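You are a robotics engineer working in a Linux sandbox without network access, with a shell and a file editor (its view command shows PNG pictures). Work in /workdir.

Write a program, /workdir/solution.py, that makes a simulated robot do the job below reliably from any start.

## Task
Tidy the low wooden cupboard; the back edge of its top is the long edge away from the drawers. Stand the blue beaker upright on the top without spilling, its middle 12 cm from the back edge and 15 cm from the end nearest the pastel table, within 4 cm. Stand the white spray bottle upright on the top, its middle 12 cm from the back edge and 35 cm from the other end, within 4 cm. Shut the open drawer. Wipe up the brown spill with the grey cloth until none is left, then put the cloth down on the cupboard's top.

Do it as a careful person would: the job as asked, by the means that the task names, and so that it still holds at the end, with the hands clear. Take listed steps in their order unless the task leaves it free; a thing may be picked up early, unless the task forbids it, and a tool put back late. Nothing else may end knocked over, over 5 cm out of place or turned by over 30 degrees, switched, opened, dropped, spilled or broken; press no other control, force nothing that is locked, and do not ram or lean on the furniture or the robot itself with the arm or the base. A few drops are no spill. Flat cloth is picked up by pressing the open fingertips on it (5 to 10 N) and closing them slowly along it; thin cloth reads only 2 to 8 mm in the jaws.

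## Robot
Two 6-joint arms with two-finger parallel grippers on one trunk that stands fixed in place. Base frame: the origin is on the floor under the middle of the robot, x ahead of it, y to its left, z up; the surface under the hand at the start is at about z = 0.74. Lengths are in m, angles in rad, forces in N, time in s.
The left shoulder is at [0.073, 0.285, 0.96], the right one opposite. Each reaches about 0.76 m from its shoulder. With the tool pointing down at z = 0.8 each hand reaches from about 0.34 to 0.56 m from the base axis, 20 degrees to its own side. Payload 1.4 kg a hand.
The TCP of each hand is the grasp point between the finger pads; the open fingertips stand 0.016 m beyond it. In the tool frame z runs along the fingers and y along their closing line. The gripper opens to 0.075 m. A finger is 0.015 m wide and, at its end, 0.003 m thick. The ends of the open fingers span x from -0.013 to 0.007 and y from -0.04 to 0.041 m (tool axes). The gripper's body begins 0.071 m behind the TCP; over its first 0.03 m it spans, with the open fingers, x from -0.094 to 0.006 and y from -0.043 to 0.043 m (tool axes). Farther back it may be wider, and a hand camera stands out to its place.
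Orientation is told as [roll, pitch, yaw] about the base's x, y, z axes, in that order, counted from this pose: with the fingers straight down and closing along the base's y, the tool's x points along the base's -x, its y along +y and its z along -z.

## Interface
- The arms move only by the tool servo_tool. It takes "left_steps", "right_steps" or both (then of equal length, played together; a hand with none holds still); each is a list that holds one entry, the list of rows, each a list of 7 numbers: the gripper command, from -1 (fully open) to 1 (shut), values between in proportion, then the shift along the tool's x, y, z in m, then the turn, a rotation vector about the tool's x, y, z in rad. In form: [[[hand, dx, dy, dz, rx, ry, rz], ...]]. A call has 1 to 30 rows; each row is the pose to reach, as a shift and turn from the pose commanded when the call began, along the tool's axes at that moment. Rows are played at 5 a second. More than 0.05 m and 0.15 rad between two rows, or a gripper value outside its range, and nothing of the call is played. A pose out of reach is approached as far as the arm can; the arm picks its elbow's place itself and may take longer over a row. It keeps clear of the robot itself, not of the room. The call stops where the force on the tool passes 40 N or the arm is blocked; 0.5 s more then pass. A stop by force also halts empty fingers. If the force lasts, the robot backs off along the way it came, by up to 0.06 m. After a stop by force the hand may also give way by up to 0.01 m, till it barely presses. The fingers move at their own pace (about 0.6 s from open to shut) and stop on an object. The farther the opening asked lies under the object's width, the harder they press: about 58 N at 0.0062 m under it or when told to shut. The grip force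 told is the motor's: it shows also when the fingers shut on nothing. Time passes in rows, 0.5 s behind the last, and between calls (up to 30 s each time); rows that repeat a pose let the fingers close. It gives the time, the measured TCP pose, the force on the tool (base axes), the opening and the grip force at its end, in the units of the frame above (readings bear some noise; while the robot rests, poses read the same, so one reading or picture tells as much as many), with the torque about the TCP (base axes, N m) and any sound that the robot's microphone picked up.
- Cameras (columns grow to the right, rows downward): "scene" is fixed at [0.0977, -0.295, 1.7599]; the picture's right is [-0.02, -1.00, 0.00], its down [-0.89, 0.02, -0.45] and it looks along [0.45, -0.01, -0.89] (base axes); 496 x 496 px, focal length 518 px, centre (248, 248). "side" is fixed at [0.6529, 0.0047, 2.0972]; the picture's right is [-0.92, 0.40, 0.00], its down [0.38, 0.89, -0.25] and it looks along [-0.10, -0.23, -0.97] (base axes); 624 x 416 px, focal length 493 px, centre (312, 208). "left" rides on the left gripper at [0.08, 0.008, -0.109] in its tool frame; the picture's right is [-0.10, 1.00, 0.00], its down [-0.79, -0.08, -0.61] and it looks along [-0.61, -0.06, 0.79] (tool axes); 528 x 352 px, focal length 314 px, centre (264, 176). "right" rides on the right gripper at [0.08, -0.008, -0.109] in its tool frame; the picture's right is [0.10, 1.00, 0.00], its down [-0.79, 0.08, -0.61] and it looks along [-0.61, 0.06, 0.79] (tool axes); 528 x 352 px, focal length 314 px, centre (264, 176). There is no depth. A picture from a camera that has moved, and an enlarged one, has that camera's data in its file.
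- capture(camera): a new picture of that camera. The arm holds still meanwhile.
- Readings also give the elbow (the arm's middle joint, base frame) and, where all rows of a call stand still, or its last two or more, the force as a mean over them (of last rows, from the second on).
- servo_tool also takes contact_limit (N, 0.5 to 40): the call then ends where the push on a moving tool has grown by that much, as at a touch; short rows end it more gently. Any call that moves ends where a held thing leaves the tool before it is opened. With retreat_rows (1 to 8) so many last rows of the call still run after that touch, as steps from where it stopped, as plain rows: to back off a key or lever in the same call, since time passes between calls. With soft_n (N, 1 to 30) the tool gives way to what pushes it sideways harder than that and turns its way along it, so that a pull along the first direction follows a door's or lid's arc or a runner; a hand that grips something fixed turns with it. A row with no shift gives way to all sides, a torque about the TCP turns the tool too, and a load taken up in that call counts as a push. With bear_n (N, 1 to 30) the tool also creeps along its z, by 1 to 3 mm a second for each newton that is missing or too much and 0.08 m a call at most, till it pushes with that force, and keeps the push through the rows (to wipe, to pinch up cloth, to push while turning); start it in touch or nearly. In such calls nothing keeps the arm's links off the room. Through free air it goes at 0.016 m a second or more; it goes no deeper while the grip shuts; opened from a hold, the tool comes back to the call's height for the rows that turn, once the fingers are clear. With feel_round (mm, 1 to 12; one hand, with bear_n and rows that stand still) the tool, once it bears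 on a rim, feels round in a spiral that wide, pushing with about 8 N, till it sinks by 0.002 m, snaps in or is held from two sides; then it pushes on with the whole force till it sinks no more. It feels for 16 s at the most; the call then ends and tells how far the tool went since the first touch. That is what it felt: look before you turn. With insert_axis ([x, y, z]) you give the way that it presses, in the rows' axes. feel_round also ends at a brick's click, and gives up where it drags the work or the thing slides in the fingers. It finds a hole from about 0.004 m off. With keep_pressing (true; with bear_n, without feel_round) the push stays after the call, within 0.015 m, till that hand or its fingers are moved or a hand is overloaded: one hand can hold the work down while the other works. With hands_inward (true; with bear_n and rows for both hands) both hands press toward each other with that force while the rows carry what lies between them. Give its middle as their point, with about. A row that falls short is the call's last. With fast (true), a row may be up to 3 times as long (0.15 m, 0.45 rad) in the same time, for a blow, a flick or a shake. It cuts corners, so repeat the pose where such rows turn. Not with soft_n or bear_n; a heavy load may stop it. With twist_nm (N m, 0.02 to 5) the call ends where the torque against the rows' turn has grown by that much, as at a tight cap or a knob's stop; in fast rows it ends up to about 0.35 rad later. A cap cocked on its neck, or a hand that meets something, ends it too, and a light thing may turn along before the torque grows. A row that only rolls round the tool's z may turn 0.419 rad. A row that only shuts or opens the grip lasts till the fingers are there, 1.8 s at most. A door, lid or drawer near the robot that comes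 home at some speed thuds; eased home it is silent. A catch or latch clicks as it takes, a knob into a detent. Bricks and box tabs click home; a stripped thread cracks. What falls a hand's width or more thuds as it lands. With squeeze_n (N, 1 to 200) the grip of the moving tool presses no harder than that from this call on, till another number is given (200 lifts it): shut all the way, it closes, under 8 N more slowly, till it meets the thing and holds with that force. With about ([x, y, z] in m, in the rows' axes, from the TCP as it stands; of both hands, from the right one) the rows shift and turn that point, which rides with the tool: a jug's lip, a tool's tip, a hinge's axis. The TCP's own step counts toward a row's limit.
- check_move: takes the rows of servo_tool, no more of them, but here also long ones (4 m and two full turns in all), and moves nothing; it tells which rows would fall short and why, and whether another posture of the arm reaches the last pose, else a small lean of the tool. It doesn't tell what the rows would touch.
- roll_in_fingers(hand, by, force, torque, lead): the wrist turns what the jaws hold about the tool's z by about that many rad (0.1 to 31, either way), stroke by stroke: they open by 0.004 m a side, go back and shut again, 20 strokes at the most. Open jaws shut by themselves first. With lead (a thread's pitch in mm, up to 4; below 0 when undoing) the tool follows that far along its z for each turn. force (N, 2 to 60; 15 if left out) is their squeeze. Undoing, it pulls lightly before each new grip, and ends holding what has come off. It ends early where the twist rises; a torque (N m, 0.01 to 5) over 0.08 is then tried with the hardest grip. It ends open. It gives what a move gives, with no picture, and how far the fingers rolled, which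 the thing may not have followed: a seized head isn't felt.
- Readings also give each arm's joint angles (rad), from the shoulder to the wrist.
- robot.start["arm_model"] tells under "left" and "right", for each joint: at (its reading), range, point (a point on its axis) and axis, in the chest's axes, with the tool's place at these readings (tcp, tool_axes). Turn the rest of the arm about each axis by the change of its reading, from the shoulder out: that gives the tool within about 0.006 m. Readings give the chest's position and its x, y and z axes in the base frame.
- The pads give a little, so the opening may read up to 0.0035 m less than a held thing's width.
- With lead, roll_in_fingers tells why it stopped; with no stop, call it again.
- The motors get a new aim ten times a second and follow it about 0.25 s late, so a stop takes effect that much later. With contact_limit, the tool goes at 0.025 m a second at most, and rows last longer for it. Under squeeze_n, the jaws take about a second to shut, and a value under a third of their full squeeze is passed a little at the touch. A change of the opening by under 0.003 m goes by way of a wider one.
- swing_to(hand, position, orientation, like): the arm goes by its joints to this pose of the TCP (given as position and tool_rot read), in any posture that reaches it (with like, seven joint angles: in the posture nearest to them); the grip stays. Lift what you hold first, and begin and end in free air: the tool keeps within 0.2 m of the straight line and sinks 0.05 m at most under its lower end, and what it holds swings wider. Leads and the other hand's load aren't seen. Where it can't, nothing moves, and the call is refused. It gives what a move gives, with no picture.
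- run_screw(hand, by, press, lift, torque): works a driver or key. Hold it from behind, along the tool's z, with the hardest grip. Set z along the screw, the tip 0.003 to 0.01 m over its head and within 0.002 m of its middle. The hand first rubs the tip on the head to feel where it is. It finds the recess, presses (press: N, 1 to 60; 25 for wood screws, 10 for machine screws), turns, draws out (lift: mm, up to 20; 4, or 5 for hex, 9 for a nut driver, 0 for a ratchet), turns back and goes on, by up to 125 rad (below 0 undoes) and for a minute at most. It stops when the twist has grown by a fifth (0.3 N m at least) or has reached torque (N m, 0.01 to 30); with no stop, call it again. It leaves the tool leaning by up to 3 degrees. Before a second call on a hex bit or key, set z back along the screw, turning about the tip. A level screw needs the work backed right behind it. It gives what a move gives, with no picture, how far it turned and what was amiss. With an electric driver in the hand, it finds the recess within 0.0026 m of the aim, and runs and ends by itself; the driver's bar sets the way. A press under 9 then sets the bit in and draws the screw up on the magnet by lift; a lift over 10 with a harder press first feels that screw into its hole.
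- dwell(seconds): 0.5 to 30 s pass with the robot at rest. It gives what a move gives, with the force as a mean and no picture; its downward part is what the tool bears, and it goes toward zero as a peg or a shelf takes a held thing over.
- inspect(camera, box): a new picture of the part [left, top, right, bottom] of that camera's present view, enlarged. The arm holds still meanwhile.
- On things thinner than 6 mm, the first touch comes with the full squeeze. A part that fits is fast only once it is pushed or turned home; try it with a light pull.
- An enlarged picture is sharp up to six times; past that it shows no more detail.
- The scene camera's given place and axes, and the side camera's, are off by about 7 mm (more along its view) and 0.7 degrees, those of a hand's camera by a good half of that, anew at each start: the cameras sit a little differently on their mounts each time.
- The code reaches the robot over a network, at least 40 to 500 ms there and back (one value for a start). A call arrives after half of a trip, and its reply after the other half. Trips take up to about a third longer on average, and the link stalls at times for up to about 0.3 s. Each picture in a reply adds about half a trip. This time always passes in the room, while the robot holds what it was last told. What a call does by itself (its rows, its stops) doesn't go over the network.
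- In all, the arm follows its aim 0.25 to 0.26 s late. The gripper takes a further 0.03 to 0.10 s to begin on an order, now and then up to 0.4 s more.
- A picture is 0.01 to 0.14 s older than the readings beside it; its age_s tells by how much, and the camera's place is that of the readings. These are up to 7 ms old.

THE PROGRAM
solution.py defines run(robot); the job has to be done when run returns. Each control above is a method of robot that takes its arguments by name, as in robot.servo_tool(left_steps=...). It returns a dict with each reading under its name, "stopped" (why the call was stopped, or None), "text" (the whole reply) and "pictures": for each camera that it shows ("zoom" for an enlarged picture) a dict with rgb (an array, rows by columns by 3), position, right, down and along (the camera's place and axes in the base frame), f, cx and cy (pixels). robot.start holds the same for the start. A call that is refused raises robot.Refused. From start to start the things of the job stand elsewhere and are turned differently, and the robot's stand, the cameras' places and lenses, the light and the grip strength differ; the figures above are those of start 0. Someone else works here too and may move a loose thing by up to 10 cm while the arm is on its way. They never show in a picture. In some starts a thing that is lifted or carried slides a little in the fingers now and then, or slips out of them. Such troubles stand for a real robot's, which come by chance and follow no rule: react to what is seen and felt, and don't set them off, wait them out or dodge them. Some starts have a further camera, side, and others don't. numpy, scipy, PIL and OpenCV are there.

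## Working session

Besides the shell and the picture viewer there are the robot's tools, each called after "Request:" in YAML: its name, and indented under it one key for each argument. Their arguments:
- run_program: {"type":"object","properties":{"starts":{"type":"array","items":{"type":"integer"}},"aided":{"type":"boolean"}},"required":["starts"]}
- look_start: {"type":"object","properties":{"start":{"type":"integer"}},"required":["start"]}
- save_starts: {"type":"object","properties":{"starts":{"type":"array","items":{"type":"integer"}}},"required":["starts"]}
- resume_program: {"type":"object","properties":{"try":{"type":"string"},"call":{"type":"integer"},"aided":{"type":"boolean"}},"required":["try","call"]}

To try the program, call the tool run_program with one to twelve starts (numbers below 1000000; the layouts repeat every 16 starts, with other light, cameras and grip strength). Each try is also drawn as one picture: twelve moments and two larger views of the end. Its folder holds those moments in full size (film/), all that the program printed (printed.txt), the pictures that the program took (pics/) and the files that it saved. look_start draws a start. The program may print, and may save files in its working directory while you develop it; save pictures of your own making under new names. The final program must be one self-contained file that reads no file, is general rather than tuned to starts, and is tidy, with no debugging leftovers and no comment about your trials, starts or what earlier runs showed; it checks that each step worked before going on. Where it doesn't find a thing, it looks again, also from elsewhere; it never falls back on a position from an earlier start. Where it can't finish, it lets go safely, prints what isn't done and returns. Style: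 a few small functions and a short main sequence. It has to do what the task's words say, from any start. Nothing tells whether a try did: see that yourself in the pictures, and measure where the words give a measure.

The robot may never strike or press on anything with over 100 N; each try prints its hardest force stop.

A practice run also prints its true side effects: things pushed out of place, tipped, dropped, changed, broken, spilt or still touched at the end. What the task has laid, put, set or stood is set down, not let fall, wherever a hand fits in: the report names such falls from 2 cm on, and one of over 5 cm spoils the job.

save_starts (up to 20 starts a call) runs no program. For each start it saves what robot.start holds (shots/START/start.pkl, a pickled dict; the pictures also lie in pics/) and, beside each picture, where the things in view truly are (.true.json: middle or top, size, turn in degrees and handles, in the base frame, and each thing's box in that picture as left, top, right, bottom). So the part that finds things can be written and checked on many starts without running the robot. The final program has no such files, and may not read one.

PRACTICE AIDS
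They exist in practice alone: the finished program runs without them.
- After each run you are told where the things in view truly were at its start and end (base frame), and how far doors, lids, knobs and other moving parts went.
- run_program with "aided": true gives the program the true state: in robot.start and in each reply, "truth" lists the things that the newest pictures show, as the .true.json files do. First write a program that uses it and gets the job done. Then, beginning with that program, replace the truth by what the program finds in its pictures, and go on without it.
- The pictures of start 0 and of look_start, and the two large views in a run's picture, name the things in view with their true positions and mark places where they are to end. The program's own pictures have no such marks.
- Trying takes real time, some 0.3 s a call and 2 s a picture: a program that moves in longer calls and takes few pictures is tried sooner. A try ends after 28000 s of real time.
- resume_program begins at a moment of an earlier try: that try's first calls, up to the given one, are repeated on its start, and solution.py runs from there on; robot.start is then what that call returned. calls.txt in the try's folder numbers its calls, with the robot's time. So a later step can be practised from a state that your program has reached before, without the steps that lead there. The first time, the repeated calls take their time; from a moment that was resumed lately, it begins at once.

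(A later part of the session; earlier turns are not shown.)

```bash
cd /workdir/dev; cat p1_model.py p2_arm.py
```

```text
from collections import namedtuple
from functools import partial
from itertools import product

import cv2
import numpy as np
from scipy.spatial.transform import Rotation

UP = np.array([0.0, 0.0, 1.0])
TOP = 0.74                                    # height of the cupboard's top
END, BACK, FRONT = 0.45, 0.235, -0.235        # its edges in its own frame: x to the right, y to the back
DRAWER_LOW, DRAWER_HIGH = 0.285, 0.48


class Trouble(Exception):
    """A step did not work out."""


# ---------------------------------------------------------------- poses (4 x 4, base frame)

def pose(position, yaw=0.0):
    return tool_pose(position, yaw, np.pi)


def tool_pose(position, yaw, tilt, roll=0.0):
    """The fingers lean out from straight down by tilt, toward the heading yaw."""
    angles = np.stack(np.broadcast_arrays(yaw, np.pi - tilt, roll), -1)
    result = np.tile(np.eye(4), angles.shape[:-1] + (1, 1))
    result[..., :3, :3] = Rotation.from_euler('ZYZ', angles).as_matrix()
    result[..., :3, 3] = position
    return result


def place(frame, points):
    origin = frame[:3, 3] if frame.ndim == 2 else frame[:, None, :3, 3]
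    return np.asarray(points, float) @ frame[..., :3, :3].swapaxes(-1, -2) + origin


def local(frame, points):
    return (np.asarray(points, float) - frame[:3, 3]) @ frame[:3, :3]


def shifted(frame, shift):
    result = frame.copy()
    result[..., :3, 3] += shift
    return result


def heading(angle):
    return np.stack([np.cos(angle), np.sin(angle), 0 * angle], -1)


def bearing(vector):
    return np.arctan2(vector[1], vector[0])


def between(start, end):
    """Closely spaced poses on the straight way from start to end."""
    shift = end[:3, 3] - start[:3, 3]
    spin = Rotation.from_matrix(end[:3, :3] @ start[:3, :3].T).as_rotvec()
    count = int(max(np.linalg.norm(shift) / 0.004, np.linalg.norm(spin) / 0.015)) + 2
    parts = np.linspace(0, 1, count)[:, None]
    way = np.tile(start, (count, 1, 1))
    way[:, :3, :3] = Rotation.from_rotvec(parts * spin).as_matrix() @ start[:3, :3]
    way[:, :3, 3] += parts * shift
    return way


def through(*corners):
    return np.concatenate([between(a, b) for a, b in zip(corners, corners[1:])])


# ---------------------------------------------------------------- the arm's model
# A posture is (yaw, shoulder, elbow, wrist pitch, wrist bend, roll), alike for both arms.

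SHOULDER = {'left': np.array([0.06, 0.3, 0.96]), 'right': np.array([0.06, -0.3, 0.96])}
HUB, UPPER, FORE, KINK, WRIST, HAND, CRANK = 0.02, 0.264, 0.2522, 0.2402, 0.074, 0.1663, 0.044
LOWEST = np.array([-2.5, -1.45, KINK + 0.2, -1.48, -1.45, -1.98])
HIGHEST = np.array([2.5, 2.0, 2.95, 1.48, 1.45, 1.98])
STIFFNESS = np.array([80.0, 80.0, 80.0, 10.0, 10.0, 10.0])    # N m per rad
BODY_BALLS = np.array([[-0.044, 0, -0.125, 0.034], [-0.085, 0, -0.09, 0.022], [0.085, 0, -0.117, 0.02],
                       [0.05, 0, -0.118, 0.012], [0.015, 0, -0.118, 0.012]]
                      + [[x, y, -0.075, 0.017] for x in (-0.008, -0.044, -0.08) for y in (-0.03, 0, 0.03)])
FINGER_BALLS = np.array([[0, 0.002, 0.01, 0.007], [-0.002, 0.004, -0.008, 0.009], [-0.016, 0.004, -0.008, 0.009],
                         [-0.004, 0.009, -0.03, 0.012], [-0.036, 0.009, -0.03, 0.012], [-0.007, 0.014, -0.053, 0.015],
                         [-0.044, 0.014, -0.053, 0.015], [-0.08, 0.008, -0.055, 0.013]])


def forward(side, postures):
    """The tool poses of postures, and balls (x, y, z, radius) that cover the arm's links."""
    yaw, shoulder, elbow, pitch, bend, roll = np.atleast_2d(postures).T[..., None]
    out, across = heading(yaw[:, 0]), heading(yaw[:, 0] + np.pi / 2)

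    def link(angle):
        return np.sin(angle) * out + np.cos(angle) * UP

    root = SHOULDER[side] + HUB * out
    knee = root + UPPER * link(shoulder)
    wrist = knee + FORE * link(shoulder + elbow - KINK)
    along, under = link(shoulder + elbow + pitch), link(shoulder + elbow + pitch + np.pi / 2)
    centre = wrist + WRIST * along
    z = np.cos(bend) * along + np.sin(bend) * across
    x = np.cos(roll) * under + np.sin(roll) * np.cross(z, under)
    tools = np.tile(np.eye(4), (len(z), 1, 1))
    tools[:, :3] = np.stack([x, np.cross(z, x), z, centre + HAND * z + CRANK * x], -1)
    bracket = knee + 0.06 * link(shoulder + elbow - np.pi / 2)
    balls = [(root + t * (knee - root), 0.035) for t in (0.5, 0.75)] + [(knee, 0.05)]
    balls += [(bracket + t * (wrist - bracket), 0.042) for t in np.linspace(0, 1, 6)]
    balls += [(centre, 0.04), (centre - 0.055 * under, 0.04)]
    return tools, np.stack([np.column_stack([c, np.full(len(c), r)]) for c, r in balls], 1)


def inverse(side, tools):
    """The postures for tool poses; for those out of reach, the elbow is stretched."""
    x, _, z, position = np.reshape(tools, (-1, 4, 4))[:, :3].transpose(2, 0, 1)
    centre = position - HAND * z - CRANK * x - SHOULDER[side]
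    yaw = bearing(centre.T)
    out, across = heading(yaw), heading(yaw + np.pi / 2)
    lean = (np.arctan2((z * out).sum(1), z[:, 2]) + 1) % (2 * np.pi) - 1
    far, high = (centre * out).sum(1) - HUB - WRIST * np.sin(lean), centre[:, 2] - WRIST * np.cos(lean)
    cosine = (far ** 2 + high ** 2 - UPPER ** 2 - FORE ** 2) / (2 * UPPER * FORE)
    fold = np.arccos(np.clip(cosine, -1, 1))
    shoulder = np.arctan2(far, high) - np.arctan2(FORE * np.sin(fold), UPPER + FORE * cosine)
    under = np.cos(lean)[:, None] * out - np.sin(lean)[:, None] * UP
    roll = np.arctan2((x * np.cross(z, under)).sum(1), (x * under).sum(1))
    bend = np.arcsin(np.clip((z * across).sum(1), -1, 1))
    return np.column_stack([yaw, shoulder, fold + KINK, lean - shoulder - fold - KINK, bend, roll])


def slack(postures):
    """How far the nearest joint is from its limit."""
    return np.minimum(postures - LOWEST, HIGHEST - postures).min(-1)


def jacobian(side, postures):
    tips = np.stack([forward(side, postures + 1e-4 * joint)[0][:, :3, 3] for joint in np.eye(7, 6)], -1)
    return (tips[..., :-1] - tips[..., -1:]) / 1e-4


def give(side, postures, force):
    """How far the soft joints yield to a force on the tool."""
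    return np.asarray(force, float) @ jacobian(side, postures) / STIFFNESS


def hardness(side, postures, direction):
    """The force per metre with which the tool resists a shift in this direction."""
    levers = jacobian(side, postures)
    return np.linalg.norm(np.linalg.inv(levers / STIFFNESS @ levers.swapaxes(1, 2) + 1e-7 * np.eye(3)) @ direction, axis=1)


def arm_balls(side, postures, gap, fingers=True):
    """Balls that cover the arm and its hand, for each posture."""
    tools, links = forward(side, postures)
    finger = FINGER_BALLS[FINGER_BALLS[:, 2] < (1 if fingers else -0.05)] + [0, gap / 2, 0, 0]
    hand = np.tile(np.vstack([BODY_BALLS, finger, finger * [1, -1, 1, 1]]), (len(tools), 1, 1))
    hand[..., :3] = hand[..., :3] @ tools[:, :3, :3].transpose(0, 2, 1) + tools[:, None, :3, 3]
    return np.concatenate([links, hand], 1)


# ---------------------------------------------------------------- keeping clear
# An obstacle is (frame, lowest corner, highest corner).

TRUNK = [(np.eye(4), (-0.08, -0.425, 0.805), (0.17, 0.425, 0.855)),
         (np.eye(4), (-0.09, -0.09, 0.0), (0.09, 0.09, 0.81)),
         (np.eye(4), (-0.075, -0.04, 0.85), (0.005, 0.04, 1.6))]


def furniture(top, drawer):
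    """The cupboard with its handles and drawer, and the bounds of the free room around it."""
    high = DRAWER_HIGH - TOP
    return [(top, (-END, FRONT, -TOP), (END, BACK, 0)),
            (top, (-0.055, FRONT - 0.048, -0.22), (0.055, FRONT, -0.04)),
            (top, (-END, FRONT - drawer, -TOP), (END, FRONT, high)),
            (top, (-0.095, FRONT - drawer - 0.048, -0.37), (0.095, FRONT, -0.35)),
            (top, (-2, -2, -TOP), (-END - 0.2, 2, 2)),
            (top, (-2, BACK + 0.2, -TOP), (2, 2, 2)),
            (top, (END + 0.15, -2, -TOP), (2, 2, 0.2))]


def clearance(balls, obstacles):
    """For each posture's balls, the least distance to any obstacle."""
    least = np.full(balls.shape[:-1], np.inf)
    for frame, low, high in obstacles:
        points = local(frame, balls[..., :3])
        outside = np.maximum(low - points, points - high)
        least = np.minimum(least, np.linalg.norm(np.maximum(outside, 0), axis=-1) + np.minimum(outside.max(-1), 0))
    return (least - balls[..., 3]).min(-1)


def sweep(start, end, step=0.05):
    return np.linspace(start, end, int(np.abs(end - start).max() / step) + 2)


def route(start, end, free, rng):
    """Corner postures of a free way from start to end: two trees grow toward each other."""
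    trees = ([[start]], [[end]])
    target = end
    for turn in range(1500):
        tips = []
        for tree in trees if turn % 2 else trees[::-1]:
            branch = min(tree, key=lambda b: np.abs(b[-1] - target).sum())
            line = sweep(branch[-1], target)
            target = line[max(np.argmin(np.append(free(line), False)) - 1, 0)]
            tips.append(branch + [target])
            tree.append(tips[-1])
        if np.allclose(tips[0][-1], tips[1][-1]):
            first, second = tips if turn % 2 else tips[::-1]
            return shortened(first + second[::-1], free)
        target = np.clip(rng.uniform(-0.3, 1.3) * (end - start) + start + rng.normal(0, 0.7, 6), LOWEST + 0.1, HIGHEST - 0.1)
    raise Trouble('no free way for the arm')


def shortened(corners, free):
    line = np.concatenate([sweep(a, b, 0.2) for a, b in zip(corners, corners[1:])])
    kept = [0]
    while kept[-1] < len(line) - 1:
        ends = range(len(line) - 1, kept[-1] + 1, -1)
        kept.append(next((k for k in ends if free(sweep(line[kept[-1]], line[k])).all()), kept[-1] + 1))
    return line[kept]


# ---------------------------------------------------------------- moving

OPEN = 0.075
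FOLDED = np.array([0.0, -0.75, 2.0, 0.75, 0.0, 0.0])
TIP = np.array([0.007, 0.0, 0.016])           # the fingers' foremost corner, in the tool's frame


class Cell:
    """The robot, its newest readings, and what is known of the room."""

    def __init__(self, robot):
        self.robot, self.reply = robot, robot.start
        self.rng = np.random.default_rng(0)
        self.top, self.things = None, {}
        self.drawer, self.pushes, self.latched = 0.0, 0, False
        self.spill = self.stains = self.cloth_place = None
        self.arms = [Arm(self, side) for side in SHOULDER]

    def picture(self, camera):
        reply = self.robot.capture(camera=camera)
        note(self, camera, reply['pictures'][camera], reply)  #DBG
        return reply['pictures'][camera]

    def boxes(self, but=None):
        return [(frame, *bounds(name)) for name, frame in self.things.items() if name != but]


class Arm:
    """One arm. Its joints are soft, so it is told to go beyond where it shall be."""

    def __init__(self, cell, side):
        self.cell, self.side, self.gap = cell, side, OPEN
        self.told, self.trim = self.posture, np.zeros(6)
        self.offset = np.zeros(3)             # from where the scene camera sees a place to where this arm reads it
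        self.aim = self.told  #DBG

    def reading(self, name):
        return self.cell.reply[f'{self.side}_{name}']

    @property
    def tool(self):
        result = pose(self.reading('position'))
        result[:3, :3] = Rotation.from_euler('xyz', self.reading('tool_rot')).as_matrix() * [-1, 1, -1]
        return result

    @property
    def posture(self):
        joints, sign = self.reading('joint angles'), 1 if self.side == 'right' else -1
        return np.array([sign * joints[0], joints[1], joints[3], joints[4], sign * (np.pi / 2 - joints[5]), sign * joints[6]])

    def obstacles(self, but=None):
        cell = self.cell
        other = next(arm for arm in cell.arms if arm is not self)
        frame = pose(SHOULDER[other.side], other.posture[0])
        centres = local(frame, arm_balls(other.side, other.posture, OPEN)[0, :, :3])
        room = [(shifted(box, self.offset), *corners) for box, *corners in cell.boxes(but) + furniture(cell.top, cell.drawer)]
        return room + TRUNK + [(frame, centres.min(0) - 0.05, centres.max(0) + 0.05)]

    def send(self, rows, gaps):
        """Command up to 30 postures in one call; False if the robot stopped on the way."""
        steps = np.linalg.inv(forward(self.side, self.told)[0]) @ forward(self.side, rows)[0]
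        table = np.column_stack([np.clip(1 - 2 * np.broadcast_to(gaps, len(rows)) / OPEN, -1, 1), steps[:, :3, 3],
                                 Rotation.from_matrix(steps[:, :3, :3]).as_rotvec()])
        self.cell.reply = self.cell.robot.servo_tool(**{self.side + '_steps': [table.tolist()]})
        self.show(self.told, rows, self.aim, '')  #DBG
        self.told = self.posture if self.cell.reply['stopped'] else rows[-1]
        return not self.cell.reply['stopped']

    def play(self, postures, step=0.03, force=(0, 0, 0)):
        """Go through postures that begin with the present one; False if the robot stopped on the way."""
        self.aim = postures[-1]  #DBG
        told = postures + self.trim + give(self.side, postures, force)
        told = thinned(self.side, told + np.linspace(1, 0, len(told))[:, None] * (self.told - told[0]), step)
        return all(self.send(told[first:first + 30], self.gap) for first in range(0, len(told), 30))

    def stroke(self, start, *legs, force=np.zeros(3), gaps=None):
        """One call of legs (pose, force to exert, rows); the aim leads the hand by what the joints yield."""
        rows = []
        for end, push, count in legs:
            way = between(start, end)
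            for part in np.arange(1, count + 1) / count:
                posture = inverse(self.side, way[round(part * (len(way) - 1))])
                rows.append((posture + self.trim + give(self.side, posture, force + part * (push - force)))[0])
            start, force = end, push
        self.aim = posture[0]  #DBG
        return self.send(np.array(rows), self.gap if gaps is None else gaps)

    def move(self, *corners, step=0.02):
        if not self.play(inverse(self.side, through(self.tool, *corners)), step):
            raise Trouble(f'the {self.side} arm was stopped: {self.cell.reply["stopped"]}')

    def settle(self, target, within=0.003, step=0.02):
        """Move to a pose, and make up for how far the joints stay behind."""
        for attempt in range(4):
            if np.linalg.norm(self.tool[:3, 3] - target[:3, 3]) > within:
                self.trim += 0.8 * bool(attempt) * (inverse(self.side, target)[0] - self.posture)
                self.move(target, step=step)

    def relax(self):
        """Stop pushing."""
        self.play(inverse(self.side, between(self.tool, self.tool)))

    def press(self, way, direction, limit):
        """Follow a way, pushing harder where held up, until the force passes the limit; True if a catch clicks first."""
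        depth, force = way[:, :3, 3] @ direction, 0
        while force <= limit:
            before = self.tool[:3, 3] @ direction
            aim = way[min(np.searchsorted(depth, before + 0.012), len(way) - 1)]
            self.play(inverse(self.side, between(self.tool, aim)), 0.008, force * direction)
            if 'click' in str(self.cell.reply.get('heard')):
                return True
            if self.tool[:3, 3] @ direction - before < 0.004:
                force += 3
        return False

    def rub(self, target, force):
        """Slide to a pose, pressing down."""
        along = (target - self.tool)[:3, 3] * (1, 1, 0)
        self.play(inverse(self.side, between(self.tool, target)), 0.02, force * (0.4 * along / np.linalg.norm(along) - UP))

    def grip(self, gap):
        self.gap = gap
        self.send([self.told], gap)
        return self.reading('finger_gap')

    def travel(self, goal, gap=OPEN):
        """Go to a posture, well clear of everything."""
        self.gap = gap
        ends, obstacles = np.array([self.posture, goal]), self.obstacles()

        def room(postures):
            return clearance(arm_balls(self.side, postures, self.gap), obstacles)

        tight = room(ends) - 0.003

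        def free(postures):
            apart = np.abs(postures[:, None] - ends).max(-1)
            return room(postures) > np.minimum((tight + 0.06 * np.maximum(apart - 0.15, 0)).min(1), 0.055)

        corners = route(*ends, free, self.cell.rng)
        self.told, self.trim = self.posture, np.zeros(6)
        if not self.play(np.concatenate([sweep(a, b, 0.005) for a, b in zip(corners, corners[1:])])):
            raise Trouble(f'the {self.side} arm was stopped: {self.cell.reply["stopped"]}')

    def show(self, before, rows, goal, tag):  #DBG
        r = self.cell.reply  #DBG
        err = (1000 * (self.tool[:3, 3] - forward(self.side, goal)[0][0, :3, 3])).round()  #DBG
        MOVES.append((self.side, before, np.array(rows), goal, self.posture, None, self.reading('force'), self.reading('moment'), r['stopped']))  #DBG
        say('   ', self.side[0], len(rows), 't', r['time'], self.reading('position'), 'err', err, 'F', self.reading('force'), 'gap', self.reading('finger_gap'), 'q', self.posture.round(2), 'lag', (1000 * (self.posture - rows[-1])).round(), tag or '', r['stopped'] or '', [l for l in r['text'].split('\n') if not l.startswith(('left', 'right', 'chest', 'time'))] or '')  #DBG


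def thinned(side, postures, step):
    """Evenly spread postures of a dense way, no farther apart than a row may be."""
    way = forward(side, postures)[0]
    shifts = np.linalg.norm(np.diff(way[:, :3, 3], axis=0), axis=1)
    turns = Rotation.from_matrix(way[1:, :3, :3] @ way[:-1, :3, :3].transpose(0, 2, 1)).magnitude()
    length = np.append(0, np.cumsum(np.maximum(shifts, 0.3 * turns) / step + 1e-9))
    marks = np.linspace(0, length[-1], int(length[-1]) + 2)[1:]
    return np.column_stack([np.interp(marks, length, joint) for joint in postures.T])


def best(value, low, high, rng, count=400, rounds=8):
    """The highest value and its parameters between low and high: sampled, then narrowed down."""
    tried = rng.uniform(low, high, (4 * count, len(low)))
    values = value(tried)
    for spread in np.geomspace(0.1, 0.004, rounds):
        order = np.argsort(-values)[:max(count // 15, 10)]
        base, one, other = tried[rng.choice(order, (3, count))]
        fresh = np.clip(base + 0.6 * (one - other) + rng.normal(0, spread, base.shape) * np.subtract(high, low), low, high)
        tried, values = np.vstack([tried[order], fresh]), np.append(values[order], value(fresh))
    return values.max(), tried[values.argmax()]


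def way_room(side, ways, gap, obstacles, fingers=True):
    """For each way (poses in a row), the least clearance along it; far below zero where it is out of reach."""
    postures = inverse(side, ways).reshape(len(ways), -1, 6)
    room = slack(postures).min(1)
    room[np.abs(np.diff(postures, axis=1)).max((1, 2), initial=0) > 1.2] = -9
    good = room > 0
    room -= 1
    if good.any():
        balls = arm_balls(side, postures[good].reshape(-1, 6), gap, fingers)
        room[good] = clearance(balls, obstacles).reshape(good.sum(), -1).min(1)
    return room


def tip_at(position, yaw, tilt, roll=0.0):
    """The tool pose that has the fingers' foremost corner at this position."""
    result = tool_pose(position, yaw, tilt, roll)
    result[..., :3, 3] -= result[..., :3, :3] @ TIP
    return result
```

```bash
cd /workdir/dev; cat p3_see.py p4_look.py
```

```text
# ---------------------------------------------------------------- seeing
# A thing's shape is a list of convex parts (colour, corner points); the bottle's nozzle points along its x.

def rings(*levels):
    """Corner points of a round part; a level is (height, half length, half width)."""
    around = heading(np.linspace(0, 2 * np.pi, 28, endpoint=False))
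    return np.vstack([around * [long, wide, 0] + height * UP for height, long, wide in levels])


def slab(half, *profile):
    return np.array([[x, y, z] for x, z in profile for y in (-half, half)])


BODY = np.array([[0.0, 0.052, 0.028], [0.097, 0.0535, 0.029], [0.113, 0.05, 0.0273], [0.137, 0.038, 0.021],
                 [0.165, 0.0223, 0.0197], [0.184, 0.014, 0.0137], [0.21, 0.0135, 0.0135]])
TRIGGER = slab(0.006, (0.037, 0.202), (0.044, 0.202), (0.0465, 0.221), (0.04, 0.245), (0.032, 0.245))
HEEL = slab(0.012, (-0.041, 0.232), (-0.031, 0.226), (-0.018, 0.24), (-0.023, 0.268), (-0.033, 0.262))
SHAPES = {
    'beaker': [('blue', rings((0, 0.04, 0.04), (0.13, 0.0445, 0.0445)))],
    'bottle': [('white', rings(*pair)) for pair in zip(BODY, BODY[1:])] + [
        ('orange', rings((0.21, 0.0163, 0.0163), (0.228, 0.0163, 0.0163))),
        ('orange', rings((0.228, 0.01, 0.01), (0.24, 0.01, 0.01))),
        ('white', slab(0.012, (-0.023, 0.24), (0.01, 0.241), (0.043, 0.249), (0.043, 0.27), (-0.023, 0.268))),
        ('orange', slab(0.008, (0.043, 0.25), (0.0575, 0.25), (0.0575, 0.266), (0.043, 0.266))),
        ('orange', TRIGGER), ('white', HEEL)],
    'sponge': [('green', slab(0.03, (-0.045, 0.008), (0.045, 0.008), (0.045, 0.03), (-0.045, 0.03)))]}
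YAWS = {'beaker': [0.0], 'bottle': np.arange(16) * np.pi / 8, 'sponge': np.arange(8) * np.pi / 8}
CELL = 0.0015
FLAT = np.moveaxis(np.mgrid[-END:END:CELL, FRONT + 0.01:BACK:CELL, 0:1][..., 0], 0, -1)    # points all over the top


def bounds(name):
    points = np.vstack([points for _, points in SHAPES[name]])
    return points.min(0), points.max(0)


def grid(xs, ys, step):
    """Points of a level grid over these ranges."""
    return np.mgrid[xs[0]:xs[1]:step, ys[0]:ys[1]:step, 0:1].reshape(3, -1).T


def project(picture, points):
    seen = np.asarray(points) - picture['position']
    depth = np.maximum(seen @ picture['along'], 0.01)
    return np.stack([picture['cx'] - 0.5 + picture['f'] * (seen @ picture['right']) / depth,
                     picture['cy'] - 0.5 + picture['f'] * (seen @ picture['down']) / depth], -1)


def sample(picture, image, points):
    """An image's values where rows of points show in the picture; nan outside it."""
    return cv2.remap(image, np.float32(project(picture, points)), None, cv2.INTER_LINEAR, borderValue=[np.nan] * 3)


def blur(image, pixels):
    return cv2.GaussianBlur(image, (0, 0), pixels)


def ramp(values, low, high):
    return np.clip((values - low) / (high - low), 0, 1)


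def logs(picture):
    return np.log(blur(np.float32(picture['rgb']), 0.8) + 8)


def colours(picture):
    """For each colour, how much every pixel looks like it, from 0 to 1."""
    red, green, blue = logs(picture).transpose(2, 0, 1)
    lit = ramp(green, 3.2, 3.9)
    return {'wood': np.exp(-((red - green - 0.16) / 0.13) ** 4 - ((green - blue - 0.26) / 0.17) ** 4) * ramp(green, 3.9, 4.8),
            'blue': ramp(blue - red, -0.05, 0.25) * lit,
            'green': ramp(green - np.maximum(red, blue), 0.05, 0.25) * lit,
            'orange': ramp(red - blue, 0.5, 1.3) * ramp(red, 4.0, 4.9),
            'white': ramp(blue - np.abs(red - blue - 0.06), 3.9, 5.4)}


def outline(picture, shape, frame, spacing):
    """The colour edges that a thing shows: for each colour, points and their outward directions in its frame."""
    canvas, hulls = np.full(picture['rgb'].shape[:2], -1, np.float32), {}
    eye = local(frame, picture['position'])
    for part in np.argsort([-np.linalg.norm(points.mean(0) - eye) for _, points in shape]):
        pixels = np.int32(16 * project(picture, place(frame, shape[part][1])))
        hulls[part] = cv2.convexHull(pixels, returnPoints=False)[:, 0]
        cv2.fillConvexPoly(canvas, pixels[hulls[part]], int(part), shift=4)
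    names, edges = np.array([colour for colour, _ in shape] + ['']), {}
    pixel = np.linalg.norm(eye) / picture['f']
    for part, hull in hulls.items():
        loop = shape[part][1][np.append(hull, hull[0])]
        length = np.append(0, np.cumsum(np.linalg.norm(np.diff(loop, axis=0), axis=1)))
        marks = np.arange(0, length[-1], spacing)
        points, ahead = (np.column_stack([np.interp(marks + lead, length, axis) for axis in loop.T]) for lead in (0, 1e-5))
        out = np.cross(ahead - points, points - eye)
        out /= np.linalg.norm(out, axis=1, keepdims=True)
        x, y = np.int32(project(picture, place(frame, [points - 2 * pixel * out, points + 2 * pixel * out])) + 0.5).transpose(2, 0, 1)
        inner, outer = np.int32(canvas[np.clip(y, 0, canvas.shape[0] - 1), np.clip(x, 0, canvas.shape[1] - 1)])
        within = ((x > 8) & (y > 8) & (x < canvas.shape[1] - 8) & (y < canvas.shape[0] - 8)).all(0)
        shown = within & (inner == part) & (names[outer] != names[part])
        edges.setdefault(shape[part][0], []).extend(np.stack([points, out], 1)[shown])
    return {colour: np.array(pairs) for colour, pairs in edges.items() if pairs}


def contrast(picture, maps, edges, frames, rim):
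    """For each frame, how much more the colours show a rim's width inside the edges than outside them."""
    total = np.zeros(len(frames))
    for colour, pairs in edges.items():
        inner, outer = (sample(picture, maps[colour], place(frames, pairs[:, 0] + side * pairs[:, 1])) for side in (-rim, rim))
        total += np.nan_to_num(inner - outer).sum(1)
    return total / max(sum(map(len, edges.values())), 30)


def softened(picture, maps, point, rim):
    pixels = 0.7 * rim * picture['f'] / np.linalg.norm(point - picture['position'])
    return {colour: blur(image, pixels) for colour, image in maps.items()}


def find_top(picture, rng):
    """The frame of the cupboard's top and how well it fits: wood on it, none beyond its back edge and its ends."""
    points = np.vstack([np.linspace((-END, BACK, 0), (END, BACK, 0), 40)]
                       + [np.linspace((x, FRONT, 0), (x, BACK, 0), 20) for x in (-END, END)])
    edges = {'wood': np.stack([points, np.repeat([(0, 1, 0), (-1, 0, 0), (1, 0, 0)], (40, 20, 20), 0)], 1)}
    face, maps = grid((-0.4, 0.4), (-0.2, 0.2), 0.08), colours(picture)
    found, span = np.array([0.4, 0.0, 0.0]), np.array([0.6, 1.0, 1.2])

    def frames(p):
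        return pose(np.column_stack([p[:, :2], np.full(len(p), TOP)]), np.arctan2(p[:, 1], p[:, 0]) - np.pi / 2 + p[:, 2])

    def value(p):
        covered = np.nan_to_num(sample(picture, soft['wood'], place(frames(p), face))).mean(1)
        return contrast(picture, soft, edges, frames(p), rim) + 20 * rim * covered

    for rim, count in ((0.03, 1500), (0.012, 500), (0.004, 200)):
        soft = softened(picture, maps, TOP * UP, rim)
        match, found = best(value, found - span, found + span, rng, count)
        span = np.array([4, 4, 6]) * rim
    return frames(found[None])[0], match


def search(picture, name, top):
    """The frame on the cupboard's top in which a thing shows best, roughly."""
    soft, tried = softened(picture, colours(picture), top[:3, 3], 0.007), []
    shifts = grid((-0.11, 0.11), (-0.12, 0.12), 0.008) @ top[:3, :3].T
    for middle in place(top, grid((-0.33, 0.34), (-0.12, 0.13), 0.22)):
        for yaw in YAWS[name]:
            frames = pose(middle + shifts, np.full(len(shifts), bearing(top[:3, 0]) + yaw))
            edges = outline(picture, SHAPES[name], pose(middle, bearing(top[:3, 0]) + yaw), 0.008)
            values = contrast(picture, soft, edges, frames, 0.007)
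            tried.append((values.max(), frames[values.argmax()]))
    return max(tried, key=lambda pair: pair[0])[1]


def fit(picture, name, frame, spans, rng, pivot):
    """The frame near this one (by spans of shift, and of turn about the pivot) that fits a picture, and how well."""
    maps, spans, found = colours(picture), np.array(spans) + 1e-9, np.zeros(6)

    def frames(p):
        result = pose(pivot + p[:, :3], np.zeros(len(p)))
        result[:, :3, :3] = Rotation.from_rotvec(p[:, 3:]).as_matrix()
        return result @ shifted(frame, -pivot)

    def value(p):
        return contrast(picture, soft, edges, frames(p), rim) - 0.01 * ((p / spans) ** 2).sum(1)

    for rim, reach in ((0.006, 1.0), (0.003, 0.6), (0.0015, 0.3), (0.0015, 0.15)):
        soft = softened(picture, maps, pivot, rim)
        edges = outline(picture, SHAPES[name], frames(found[None])[0], 0.002)
        match, found = best(value, found - reach * spans, found + reach * spans, rng, 200, 14)
    return frames(found[None])[0], match


def drawer_gap(picture, top):
    """How far the drawer stands out, if its grey inside shows behind its wooden front."""
    gaps, across = np.mgrid[0.03:0.25:0.002, -0.38:0.38:0.01]
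    red, _, blue = logs(picture).transpose(2, 0, 1)
    inside, front = (sample(picture, red - blue, place(top, np.stack([across, FRONT - gaps + back, 0 * gaps + DRAWER_HIGH - TOP], -1)))
                     for back in (0.03, 0.01))
    edge = (ramp(np.nan_to_num(front - inside), 0, 0.5) * (inside < 0.25)).mean(1)
    say('drawer edge', edge.max(), gaps[edge.argmax(), 0])  #DBG
    if edge.max() > 0.15:
        return gaps[edge.argmax(), 0]


def flat_view(picture, top, boxes):
    """The colours at the points of FLAT, against that of the wood; nan where one of the boxes stands in the way."""
    image = logs(picture)
    for frame, low, high in boxes:
        corners = place(frame, list(product(*zip(np.subtract(low, 0.015), np.add(high, 0.015)))))
        if ((corners - picture['position']) @ picture['along']).min() > 0.03:
            cv2.fillConvexPoly(image, cv2.convexHull(np.int32(project(picture, corners))), [np.nan] * 3)
    view = sample(picture, image, place(top, FLAT))
    return view - np.nanmedian(view, (0, 1))


def patches(mask, least):
    """The parts of a mask over FLAT that are at least so many points wide."""
    return cv2.morphologyEx(np.uint8(mask), cv2.MORPH_OPEN, np.ones((least, least))) > 0


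def grown(mask, margin):
    return cv2.dilate(np.uint8(mask), np.ones((2 * round(margin / CELL) + 1,) * 2)) > 0


def cloth_depth(view):
    """For each point of FLAT, how far it lies inside the grey cloth."""
    grey = (view[..., 0] - view[..., 2] < -0.18) & (view[..., 1] > -0.9)
    solid = cv2.morphologyEx(cv2.medianBlur(np.uint8(grey), 7), cv2.MORPH_CLOSE, np.ones((17, 17)))
    return CELL * cv2.distanceTransform(np.pad(solid, 1), cv2.DIST_L2, 5)[1:-1, 1:-1]


def puddle(view):
    """Which points of FLAT are browner and darker than the wood."""
    return patches((view[..., 0] - view[..., 2] > 0.22) & (view[..., 2] < -0.35), 7)


def stains(view):
    """Which points of FLAT are darker or yellower than the wood around them."""
    blue = np.uint8(np.clip(128 + 100 * np.nan_to_num(view[..., 2]), 0, 255))
    return patches(cv2.medianBlur(blue, 41) - np.int16(blue) > 15, 3) | puddle(view)


# ---------------------------------------------------------------- looking

LOOKOUT = np.array([0.0, -0.3, 1.7, 1.35, 0.0, 0.0])


def hidden(picture, balls, points):
    """For each posture's balls, the share of the points that they hide from a camera."""
    rays = points - picture['position']
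    rays /= np.linalg.norm(rays, axis=1, keepdims=True)
    centres = balls[..., :3] - picture['position']
    apart = (centres ** 2).sum(-1)[..., None] - (centres @ rays.T) ** 2
    return (apart < (balls[..., 3:] + 0.02) ** 2).any(-2).mean(-1)


def park(cell):
    """Fold the arms where they are clear of everything and hide least of the cupboard's top."""
    postures = FOLDED + np.linspace(-2.2, 2.2, 23)[:, None] * np.eye(6)[0]
    points = place(cell.top, np.mgrid[-END:END:19j, FRONT:BACK:9j, 0:0.15:2j].reshape(3, -1).T)
    for arm in cell.arms:
        if np.abs(arm.posture - FOLDED)[1:].max() > 0.2:
            balls = arm_balls(arm.side, postures, OPEN)
            cost = hidden(cell.robot.start['pictures']['scene'], balls, points) + 0.004 * np.abs(postures[:, 0] - arm.posture[0])
            arm.travel(postures[np.argmin(cost + (clearance(balls, arm.obstacles()) < 0.06))])


def close_up(cell, points):
    """An enlarged picture of the part of the scene that shows these points."""
    picture = cell.robot.start['pictures']['scene']
    pixels, size = project(picture, points), picture['rgb'].shape[1::-1]
    box = [*np.clip(pixels.min(0), 0, np.subtract(size, 20)), *np.clip(pixels.max(0), 20, size)]
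    reply = cell.robot.inspect(camera='scene', box=[int(edge) for edge in box])
    note(cell, 'zoom', reply['pictures']['zoom'], reply)  #DBG
    return reply['pictures']['zoom']


def views(cell):
    """Pictures of the cupboard's top from one place after another, each with the top's frame as seen from there."""
    yield cell.picture('scene'), cell.top
    if 'side' in cell.robot.start['pictures']:
        picture = cell.picture('side')
        yield picture, find_top(picture, cell.rng)[0]
    for arm, across in product(cell.arms, (-0.2, 0.2)):
        yaw = bearing(place(cell.top, (across, 0, 0)) - SHOULDER[arm.side])
        posture = LOOKOUT + yaw * np.eye(6)[0]
        if slack(posture) > 0 and clearance(arm_balls(arm.side, posture, OPEN), arm.obstacles()) > 0.05:
            arm.travel(posture)
            yield cell.picture(arm.side), shifted(cell.top, arm.offset)


def find(cell, name, finder):
    """What the finder makes out in the first view that shows it."""
    for picture, top in views(cell):
        found = finder(picture, top)
        park(cell)
        if found is not None:
            return found
    raise Trouble(f'the {name} is not to be seen')


def open_view(cell, picture, top):
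    """The colours over the top, but for where the robot or a thing stands in the way."""
    balls = np.vstack([arm_balls(arm.side, arm.posture, OPEN)[0] for arm in cell.arms])
    arms = [(pose(ball[:3]), [-0.7 * ball[3]] * 3, [0.7 * ball[3]] * 3) for ball in balls]
    return flat_view(picture, top, cell.boxes() + TRUNK[:1] + arms)


def spot(cell, name, picture, top):
    """Note and return a thing's frame, if the picture shows it standing on the top."""
    rough = search(picture, name, top)
    frame, match = fit(picture, name, rough, (0.015, 0.015, 0, 0, 0, 0.3), cell.rng, rough[:3, 3])
    say('spot', name, round(match, 2), local(top, frame[:3, 3]))  #DBG
    if match > 0.14:
        cell.things[name] = cell.top @ np.linalg.inv(top) @ frame
        return cell.things[name]


def survey(cell, picture):
    """Note where the cupboard, its drawer and the things on it are; whether the cupboard showed well."""
    cell.top, match = find_top(picture, cell.rng)
    cell.drawer = drawer_gap(picture, cell.top) or cell.drawer
    for name in SHAPES:
        spot(cell, name, picture, cell.top)
    return match > 0.15


def sight(arm, name, frame, span):
    """A thing's frame as this arm reads places: shifted to where the hand's camera shows it."""
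    pivot = frame[:3, 3] + GRASPS[name].height * UP
    seen, match = fit(arm.cell.picture(arm.side), name, frame, (span, span, span, 0.12, 0.12, 0.2), arm.cell.rng, pivot)
    shift = place(seen, local(frame, pivot)) - pivot
    say('sight', name, round(match, 2), shift, np.degrees(Rotation.from_matrix(seen[:3, :3] @ frame[:3, :3].T).as_rotvec()).round(1))  #DBG
    if match < 0.18:
        raise Trouble(f'the {name} is not where it was')
    return shifted(frame, shift)
```

```bash
cd /workdir/dev; cat p5_steps.py
```

```text
# ---------------------------------------------------------------- standing the beaker and the bottle

def rim_pinch(frame, yaw, tilt, wall, _):
    """Tool poses that pinch the beaker's left or right wall at the rim, how good they are, and the gap to expect."""
    depth = np.minimum(0.024, 0.05 / np.tan(tilt))
    tip = np.column_stack([0.031 * tilt - 0.018, np.copysign(0.043, wall), 0.13 - depth, np.ones(len(yaw))])
    tips = (pose(frame[:3, 3], yaw) @ tip[..., None])[:, :3, 0]
    return tip_at(tips, yaw, tilt), -0.02 * (tilt - 0.45) ** 2, np.full(len(yaw), 0.014)


def shoulder_grip(frame, yaw, tilt, depth, height):
    """Level tool poses that grip the bottle under its head, how good they are, and the gap to expect."""
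    turn = yaw - bearing(frame[:3, 0])
    long, wide = (np.interp(height, BODY[:, 0], BODY[:, k]) for k in (1, 2))
    half = np.hypot(long * np.sin(turn), wide * np.cos(turn))
    tangent = np.abs((long ** 2 - wide ** 2) * np.sin(turn) * np.cos(turn)) / half
    tools = tip_at(frame[:3, 3] + depth[:, None] * heading(yaw) + height[:, None] * UP, yaw, tilt)
    x, y, z = (place(np.linalg.inv(tools) @ frame, np.vstack([TRIGGER, HEEL])) - TIP).transpose(2, 0, 1)
    head = np.max([half[:, None] - np.abs(y), z, (1.05 * z - x - 0.015) / 1.45], 0).min(1)
    margins = np.minimum([OPEN / 2 - half, depth - tangent, head], 0.014)
    quality = 2 * margins.min(0) + margins.mean(0) - 0.01 * np.sin(turn) ** 2 - 0.1 * (tilt - 1.62) ** 2
    return tools, quality, 2 * half


# low and high bound what poses takes after the yaw; far, near and away are the hand's stand-offs (up, back).
Grasp = namedtuple('Grasp', 'poses low high height weight far near away goal')
GRASPS = {'beaker': Grasp(rim_pinch, low=(0.1, -1, 0), high=(1.35, 1, 0), height=0.12, weight=4.5,
                          far=(0.035, 0.11), near=(0.045, 0), away=(0.07, 0), goal=(END - 0.15, BACK - 0.12, 0)),
          'bottle': Grasp(shoulder_grip, low=(1.45, 0.006, 0.135), high=(1.8, 0.02, 0.166), height=0.16, weight=10.0,
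                          far=(0, 0.135), near=(0, 0.075), away=(0, 0.07), goal=(0.35 - END, BACK - 0.12, 0))}
Carry = namedtuple('Carry', 'value arm choice gap way')
LIFT = 0.025


def backed(tools, up, back):
    return shifted(tools, up * UP - back * tools[..., :3, 2])


def detour(cell, name, shift):
    """The shift half way along a carry that keeps a thing clear of the others."""
    for bow in (0, 0.04, -0.04, 0.08, -0.08):
        half = shift / 2 + bow * cell.top[:3, 1]
        line = cell.things[name][:3, 3] + np.vstack([np.linspace(0 * half, half, 8), np.linspace(half, shift, 8)])
        if clearance(np.column_stack([line + LIFT * UP, np.full(16, 0.055)]), cell.boxes(name)) > 0:
            return half
    return shift / 2


def plan_carry(arm, name, frame, like=None):
    """The best way to look at a thing, take it, carry it to its goal and leave it."""
    cell, grasp, side, start = arm.cell, GRASPS[name], arm.side, frame[:3, 3]
    shift = place(cell.top, grasp.goal) - cell.things[name][:3, 3]
    half, obstacles = detour(cell, name, shift), arm.obstacles(name)
    first, last = bearing(start - SHOULDER[side]), bearing(start + shift - SHOULDER[side])

    def ways(p):
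        take, quality, gap = grasp.poses(frame, first + p[:, 0], *p[:, 3:].T)
        turn, short = last + p[:, 1] - first - p[:, 0], p[:, 2:3] * heading(last)
        over, leave = (pose(start + by - part * short, part * turn) @ shifted(take, -start) for by, part in ((half, 0.5), (shift, 1)))
        way = [backed(take, *grasp.far), backed(take, *grasp.near), take,
               *shifted(np.array([take, over, leave]), LIFT * UP), leave, backed(leave, *grasp.away)]
        return np.stack(way, 1), quality, gap

    def value(p):
        way, quality, _ = ways(p)
        postures = inverse(side, way[:, 3:6])
        loaded = slack(postures + give(side, postures, (grasp.weight + 1) * UP)).reshape(len(p), -1).min(1)
        elbow = postures[:, 2].reshape(len(p), -1).min(1)
        return (np.minimum(way_room(side, way, OPEN, obstacles), 0.03) + quality - 0.3 * np.maximum(0.03 - loaded, 0)
                - 0.15 * np.maximum(0.85 - elbow, 0) ** 2 - 0.01 * (p[:, :2] ** 2).sum(1) - 20 * p[:, 2] ** 2)

    low, high = np.array([(-0.9, -0.9, 0, *grasp.low), (0.9, 0.9, 0.015, *grasp.high)])
    if like is not None:
        low, high = np.clip([like - 0.2 * (high - low), like + 0.2 * (high - low)], low, high)
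    worth, choice = best(value, low, high, cell.rng, 250, 10)
    way, _, gap = ways(choice[None])
    say('plan', name, side, round(worth, 4), choice, 'gap', gap, 'room', way_room(side, way, OPEN, obstacles), 'elbow', inverse(side, way)[:, 2].round(2))  #DBG
    return Carry(worth, arm, choice, gap[0], way[0])


def feasible(*plans):
    plan = max(plans, key=lambda each: each.value)
    if plan.value < -0.3:
        raise Trouble('out of reach')
    return plan


def approach(cell, name):
    """Bring the better hand close to a thing, guided by its camera; the plan from there on."""
    seen = cell.things[name]
    plan = feasible(*(plan_carry(arm, name, shifted(seen, arm.offset)) for arm in cell.arms))
    arm = plan.arm
    arm.travel(inverse(arm.side, plan.way[0])[0], OPEN)
    frame = sight(arm, name, shifted(seen, arm.offset), 0.055)
    arm.offset = frame[:3, 3] - seen[:3, 3]
    plan = feasible(plan_carry(arm, name, frame, plan.choice))
    arm.settle(plan.way[1])
    spot(cell, name, cell.picture('scene'), cell.top)
    if np.linalg.norm(cell.things[name][:3, 3] - seen[:3, 3]) > 0.015:
        arm.offset = np.zeros(3)
        raise Trouble(f'the {name} has been moved')
    cell.things[name], frame = seen, sight(arm, name, frame, 0.025)
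    arm.offset = frame[:3, 3] - seen[:3, 3]
    return feasible(plan_carry(arm, name, frame, plan.choice))


def stand(cell, name):
    """Carry a thing low over the top to its goal; lifting, carrying and lowering are one call."""
    plan = approach(cell, name)
    arm, (_, near, take, lifted, over, there, leave, _) = plan.arm, plan.way
    bear, held = GRASPS[name].weight * UP, None
    arm.settle(near)
    try:
        arm.settle(take, step=0.012)
        cell.picture(arm.side)  #DBG
        if abs(arm.grip(0) - plan.gap) > 0.013:
            raise Trouble(f'the {name} is not in the fingers')
        held = np.linalg.inv(arm.tool) @ cell.things[name]
        arm.stroke(take, (lifted, bear, 6), (over, bear, 8), (there, bear, 8), (leave, 0 * UP, 8))
        cell.picture(arm.side)  #DBG
    finally:
        if held is not None:
            cell.things[name] = arm.tool @ held
        arm.relax()
        arm.grip(OPEN)
        arm.move(backed(arm.tool, *GRASPS[name].away), step=0.012)


def stands(cell, name):
    frame = find(cell, name, partial(spot, cell, name))
    say('OFF', name, local(cell.top, frame[:3, 3]) - GRASPS[name].goal)  #DBG
    return np.linalg.norm(local(cell.top, frame[:3, 3]) - GRASPS[name].goal) < 0.027


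# ---------------------------------------------------------------- shutting the drawer

Push = namedtuple('Push', 'value arm way')


def plan_push(arm):
    """The best way for the shut fingers to push the drawer's front home."""
    cell, side, inward = arm.cell, arm.side, arm.cell.top[:3, 1]
    top = shifted(cell.top, arm.offset / 2 - 0.007 * cell.pushes * UP)
    gaps = cell.drawer * np.array([1, 1, 0.5, 0]) + [0.06, 0, 0, 0]

    def ways(p):
        tools = []
        for gap in gaps:
            yaw, tilt, roll = (p[:, 5:] + gap / gaps[0] * (p[:, 2:5] - p[:, 5:])).T
            tip = place(top, np.column_stack([p[:, 0], np.full(len(p), FRONT - gap), p[:, 1] - TOP]))
            tool = tool_pose(tip, bearing(inward) + yaw, tilt, roll)
            tools.append(shifted(tool, -TIP[2] * tool[:, :3, 2]))
        return np.stack(tools, 1)

    def value(p):
        way = ways(p)
        room = np.min([way_room(side, way[:, k:k + 1], 0, TRUNK + furniture(top, min(gap, cell.drawer)), fingers=False)
                       for k, gap in enumerate(gaps)], 0)
        postures = inverse(side, way[:, 1:])
        loaded = slack(postures + give(side, postures, 22 * inward))
        flaws = (0.1 * np.maximum(0.8 - postures[:, 2], 0) ** 2 + 0.2 * np.maximum(-loaded, 0)
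                 + 0.2 * np.maximum(0.1 - slack(postures), 0) + 0.2 * np.maximum(0.6 - way[:, 1:, :3, 2] @ inward, 0).ravel() ** 2
                 + 0.03 * ramp(hardness(side, postures, inward), 400, 1500))
        return (np.minimum(room, 0.03) - flaws.reshape(len(p), -1).max(1) - 0.15 * (p[:, 1] - 0.44)
                - 0.01 * ((p[:, 2:5] - p[:, 5:]) ** 2).sum(1))

    worth, choice = best(value, (-0.36, 0.42, *(-1.2, 0.3, -2.5) * 2), (0.36, 0.46, *(1.2, 1.5, 2.5) * 2), cell.rng, 400, 12)
    q = inverse(side, ways(choice[None])); say('plan push', side, round(worth, 4), choice, 'hard', hardness(side, q, inward).round(), 'elbow', q[:, 2].round(2), 'slack', slack(q).round(2))  #DBG
    return Push(worth, arm, ways(choice[None])[0])


def shut_drawer(cell):
    plan = feasible(*map(plan_push, cell.arms))
    arm, inward = plan.arm, cell.top[:3, 1]
    arm.travel(inverse(arm.side, plan.way[0])[0], 0)
    arm.settle(plan.way[0])
    cell.pushes += 1
    cell.latched = arm.press(through(*plan.way, shifted(plan.way[-1], 0.04 * inward)), inward, 28)
    arm.relax()
    arm.move(*[tool for tool in plan.way[:0:-1] if (arm.tool - tool)[:3, 3] @ inward > 0.01], plan.way[0])


def drawer_is_shut(cell):
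    if cell.pushes:
        cell.drawer = drawer_gap(cell.picture('scene'), cell.top) or (0 if cell.latched else 0.02)
    else:
        cell.drawer = find(cell, 'open drawer', drawer_gap)
    return not cell.drawer


# ---------------------------------------------------------------- wiping

Wipe = namedtuple('Wipe', 'value arm pinch rest rub')


def see_cloth(cell, picture, top):
    """How far each point of FLAT lies inside the cloth, if the picture shows it."""
    depth = cloth_depth(open_view(cell, picture, top))
    say('cloth', depth.max(), FLAT[np.unravel_index(depth.argmax(), depth.shape)])  #DBG
    if depth.max() > 0.025:
        return depth


def see_spill(cell, picture, top):
    """Which points of FLAT the spill covers, if the picture shows it."""
    count, labels, sizes, _ = cv2.connectedComponentsWithStats(np.uint8(puddle(open_view(cell, picture, top))))
    if count > 1:
        return labels == 1 + sizes[1:, cv2.CC_STAT_AREA].argmax()


def plan_wipe(arm, middle, radius, corners):
    """The best tool poses to pinch the cloth near its middle, to put it back, and to rub between the corners."""
    cell, side, obstacles = arm.cell, arm.side, arm.obstacles()
    spots, corners = (place(cell.top, points) + arm.offset for points in ([middle, cell.cloth_place], corners))

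    def ways(p):
        holds = [tip_at(at + p[:, :1] * heading(p[:, 1]), bearing(at - SHOULDER[side]) + p[:, 2], p[:, 3]) for at in spots]
        rubs = [tip_at(corner, bearing(corners.mean(0) - SHOULDER[side]) + p[:, 4], p[:, 5]) for corner in corners]
        return np.stack(holds + rubs, 1)

    def value(p):
        way = ways(p)
        room = way_room(side, np.concatenate([shifted(way[:, :2], 0.07 * UP), shifted(way, 0.02 * UP)], 1), OPEN, obstacles)
        postures = inverse(side, way)
        flaws = (0.05 * np.maximum(0.9 - postures[:, 2], 0) ** 2
                 + 0.3 * np.maximum(0.03 - slack(postures + give(side, postures, -9 * UP)), 0))
        return (np.minimum(room, 0.015) - flaws.reshape(len(p), -1).max(1)
                - 0.01 * ((p[:, 2:] - (0, 0.15, 0, 0.15)) ** 2).sum(1) - p[:, 0] ** 2)

    worth, choice = best(value, (0, -4, -1, 0, -1, 0), (max(radius - 0.055, 0), 4, 1, 1.1, 1, 1), cell.rng, 250)
    say('plan wipe', side, round(worth, 4), choice)  #DBG
    return Wipe(worth, arm, *ways(choice[None])[0, :3])


def touch_down(arm, tool, force):
    """Go down onto the top near this pose and press on it; the pose reached."""
    arm.settle(shifted(tool, 0.035 * UP), 0.006)
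    arm.press(between(shifted(tool, 0.035 * UP), shifted(tool, -0.05 * UP)), -UP, force)
    return shifted(tool, (arm.tool - tool)[2, 3] * UP)


def pinch_cloth(arm, tool):
    """Press the open fingertips on the cloth and close them slowly along it; the pose in which they did."""
    tool = touch_down(arm, tool, 3)
    arm.stroke(tool, (tool, -8 * UP, 4), (tool, -8 * UP, 22), (tool, 0 * UP, 3), force=-4 * UP,
               gaps=np.interp(np.arange(29), (6, 22), (OPEN, 0)))
    arm.grip(0)
    return tool


def check_cloth(arm):
    if arm.reading('finger_gap') < 0.0015:
        raise Trouble('the cloth is not in the fingers')


def raster(corners):
    """Points that zigzag over the rectangle of these corners, first one way and then the other."""
    points = []
    for first, second, third, fourth in (corners, corners[[2, 1, 0, 3]]):
        lanes = int(np.linalg.norm(fourth - first) / 0.03) + 2
        for lane, ends in enumerate(zip(np.linspace(first, fourth, lanes), np.linspace(second, third, lanes))):
            points += ends[::-1] if lane % 2 else ends
    return np.array(points)


def reach_cloth(cell, corners):
    """Bring the better hand over the cloth; the plan from there on."""
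    depth = find(cell, 'cloth', partial(see_cloth, cell))
    middle = FLAT[depth > 0.9 * depth.max()].mean(0)
    if cell.cloth_place is None:
        away = middle - corners.mean(0)
        cell.cloth_place = np.clip(corners.mean(0) + away * max(0.26 / np.linalg.norm(away), 1),
                                   (0.15 - END, FRONT + 0.14, 0), (END - 0.15, BACK - 0.14, 0))
    plan = feasible(*(plan_wipe(arm, middle, depth.max(), corners) for arm in cell.arms))
    plan.arm.travel(inverse(plan.arm.side, shifted(plan.pinch, 0.07 * UP))[0])
    picture = cell.picture('scene')
    bare = sample(picture, colours(picture)['wood'], place(cell.top, FLAT[depth > 0.02])[:, None][::4]) > 0.7
    say('bare', bare.mean())  #DBG
    if bare.mean() > 0.1:
        raise Trouble('the cloth has been moved')
    return plan


def wipe(cell):
    """Rub the cloth over all that is left of the spill, and put it back."""
    (left, front, _), (right, back, _) = cell.stains.min(0) - 0.02, cell.stains.max(0) + 0.02
    corners = np.array([(left, front, 0), (right, front, 0), (right, back, 0), (left, back, 0)])
    plan = reach_cloth(cell, corners)
    arm, high = plan.arm, 0.05 * UP
    try:
        level = (pinch_cloth(arm, plan.pinch) - plan.pinch)[2, 3] * UP
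        check_cloth(arm)
        arm.move(shifted(arm.tool, high), shifted(plan.rub, level + high))
        rub = touch_down(arm, shifted(plan.rub, level), 0)
        for point in raster(corners)[1:]:
            check_cloth(arm)
            arm.rub(shifted(rub, cell.top[:3, :3] @ (point - corners[0])), 5)
        arm.move(shifted(arm.tool, high), shifted(plan.rest, level + high))
        arm.settle(shifted(plan.rest, level + 0.012 * UP), 0.006, 0.01)
    finally:
        arm.relax()
        arm.grip(OPEN)
        arm.move(shifted(arm.tool, 0.07 * UP))


def is_clean(cell):
    """Whether bare wood shows where the spill was, and the cloth lies on the top."""
    if cell.spill is None:
        cell.spill = find(cell, 'spill', partial(see_spill, cell))
        cell.stains = FLAT[cell.spill]
        return False
    view = flat_view(close_up(cell, place(cell.top, FLAT[grown(cell.spill, 0.09)])), cell.top, [])
    cell.stains = FLAT[stains(view) & grown(cell.spill, 0.015) | (cloth_depth(view) > 0) & cell.spill]
    say('stains', len(cell.stains), cell.stains.mean(0) if len(cell.stains) else '')  #DBG
    return not len(cell.stains) and find(cell, 'cloth', partial(see_cloth, cell)).any()


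# ---------------------------------------------------------------- the job

STEPS = (('stand the blue beaker at its place', partial(stands, name='beaker'), partial(stand, name='beaker')),
         ('stand the spray bottle at its place', partial(stands, name='bottle'), partial(stand, name='bottle')),
         ('shut the drawer', drawer_is_shut, shut_drawer),
         ('wipe up the spill and put the cloth down', is_clean, wipe))


def achieve(cell, done, act, tries=5):
    """Act until a look with both arms out of the way shows the step done."""
    for left in range(tries, -1, -1):
        try:
            park(cell)
            if done(cell):
                return True
            if left:
                act(cell)
        except (Trouble, cell.robot.Refused) as trouble:
            print('Trouble:', trouble)
            say('TROUBLE', trouble)  #DBG
    return False


def run(robot):
    cell = Cell(robot)
    survey(cell, robot.start['pictures']['scene'])
    if not achieve(cell, lambda _: survey(cell, cell.picture('scene')), lambda _: None, 1):
        print('Not done: the whole job, as the cupboard is not to be seen')
        return
    for title, done, act in STEPS:
        say('STEP', title)  #DBG
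        if not achieve(cell, done, act):
            print('Not done:', title)
        dump()  #DBG
```

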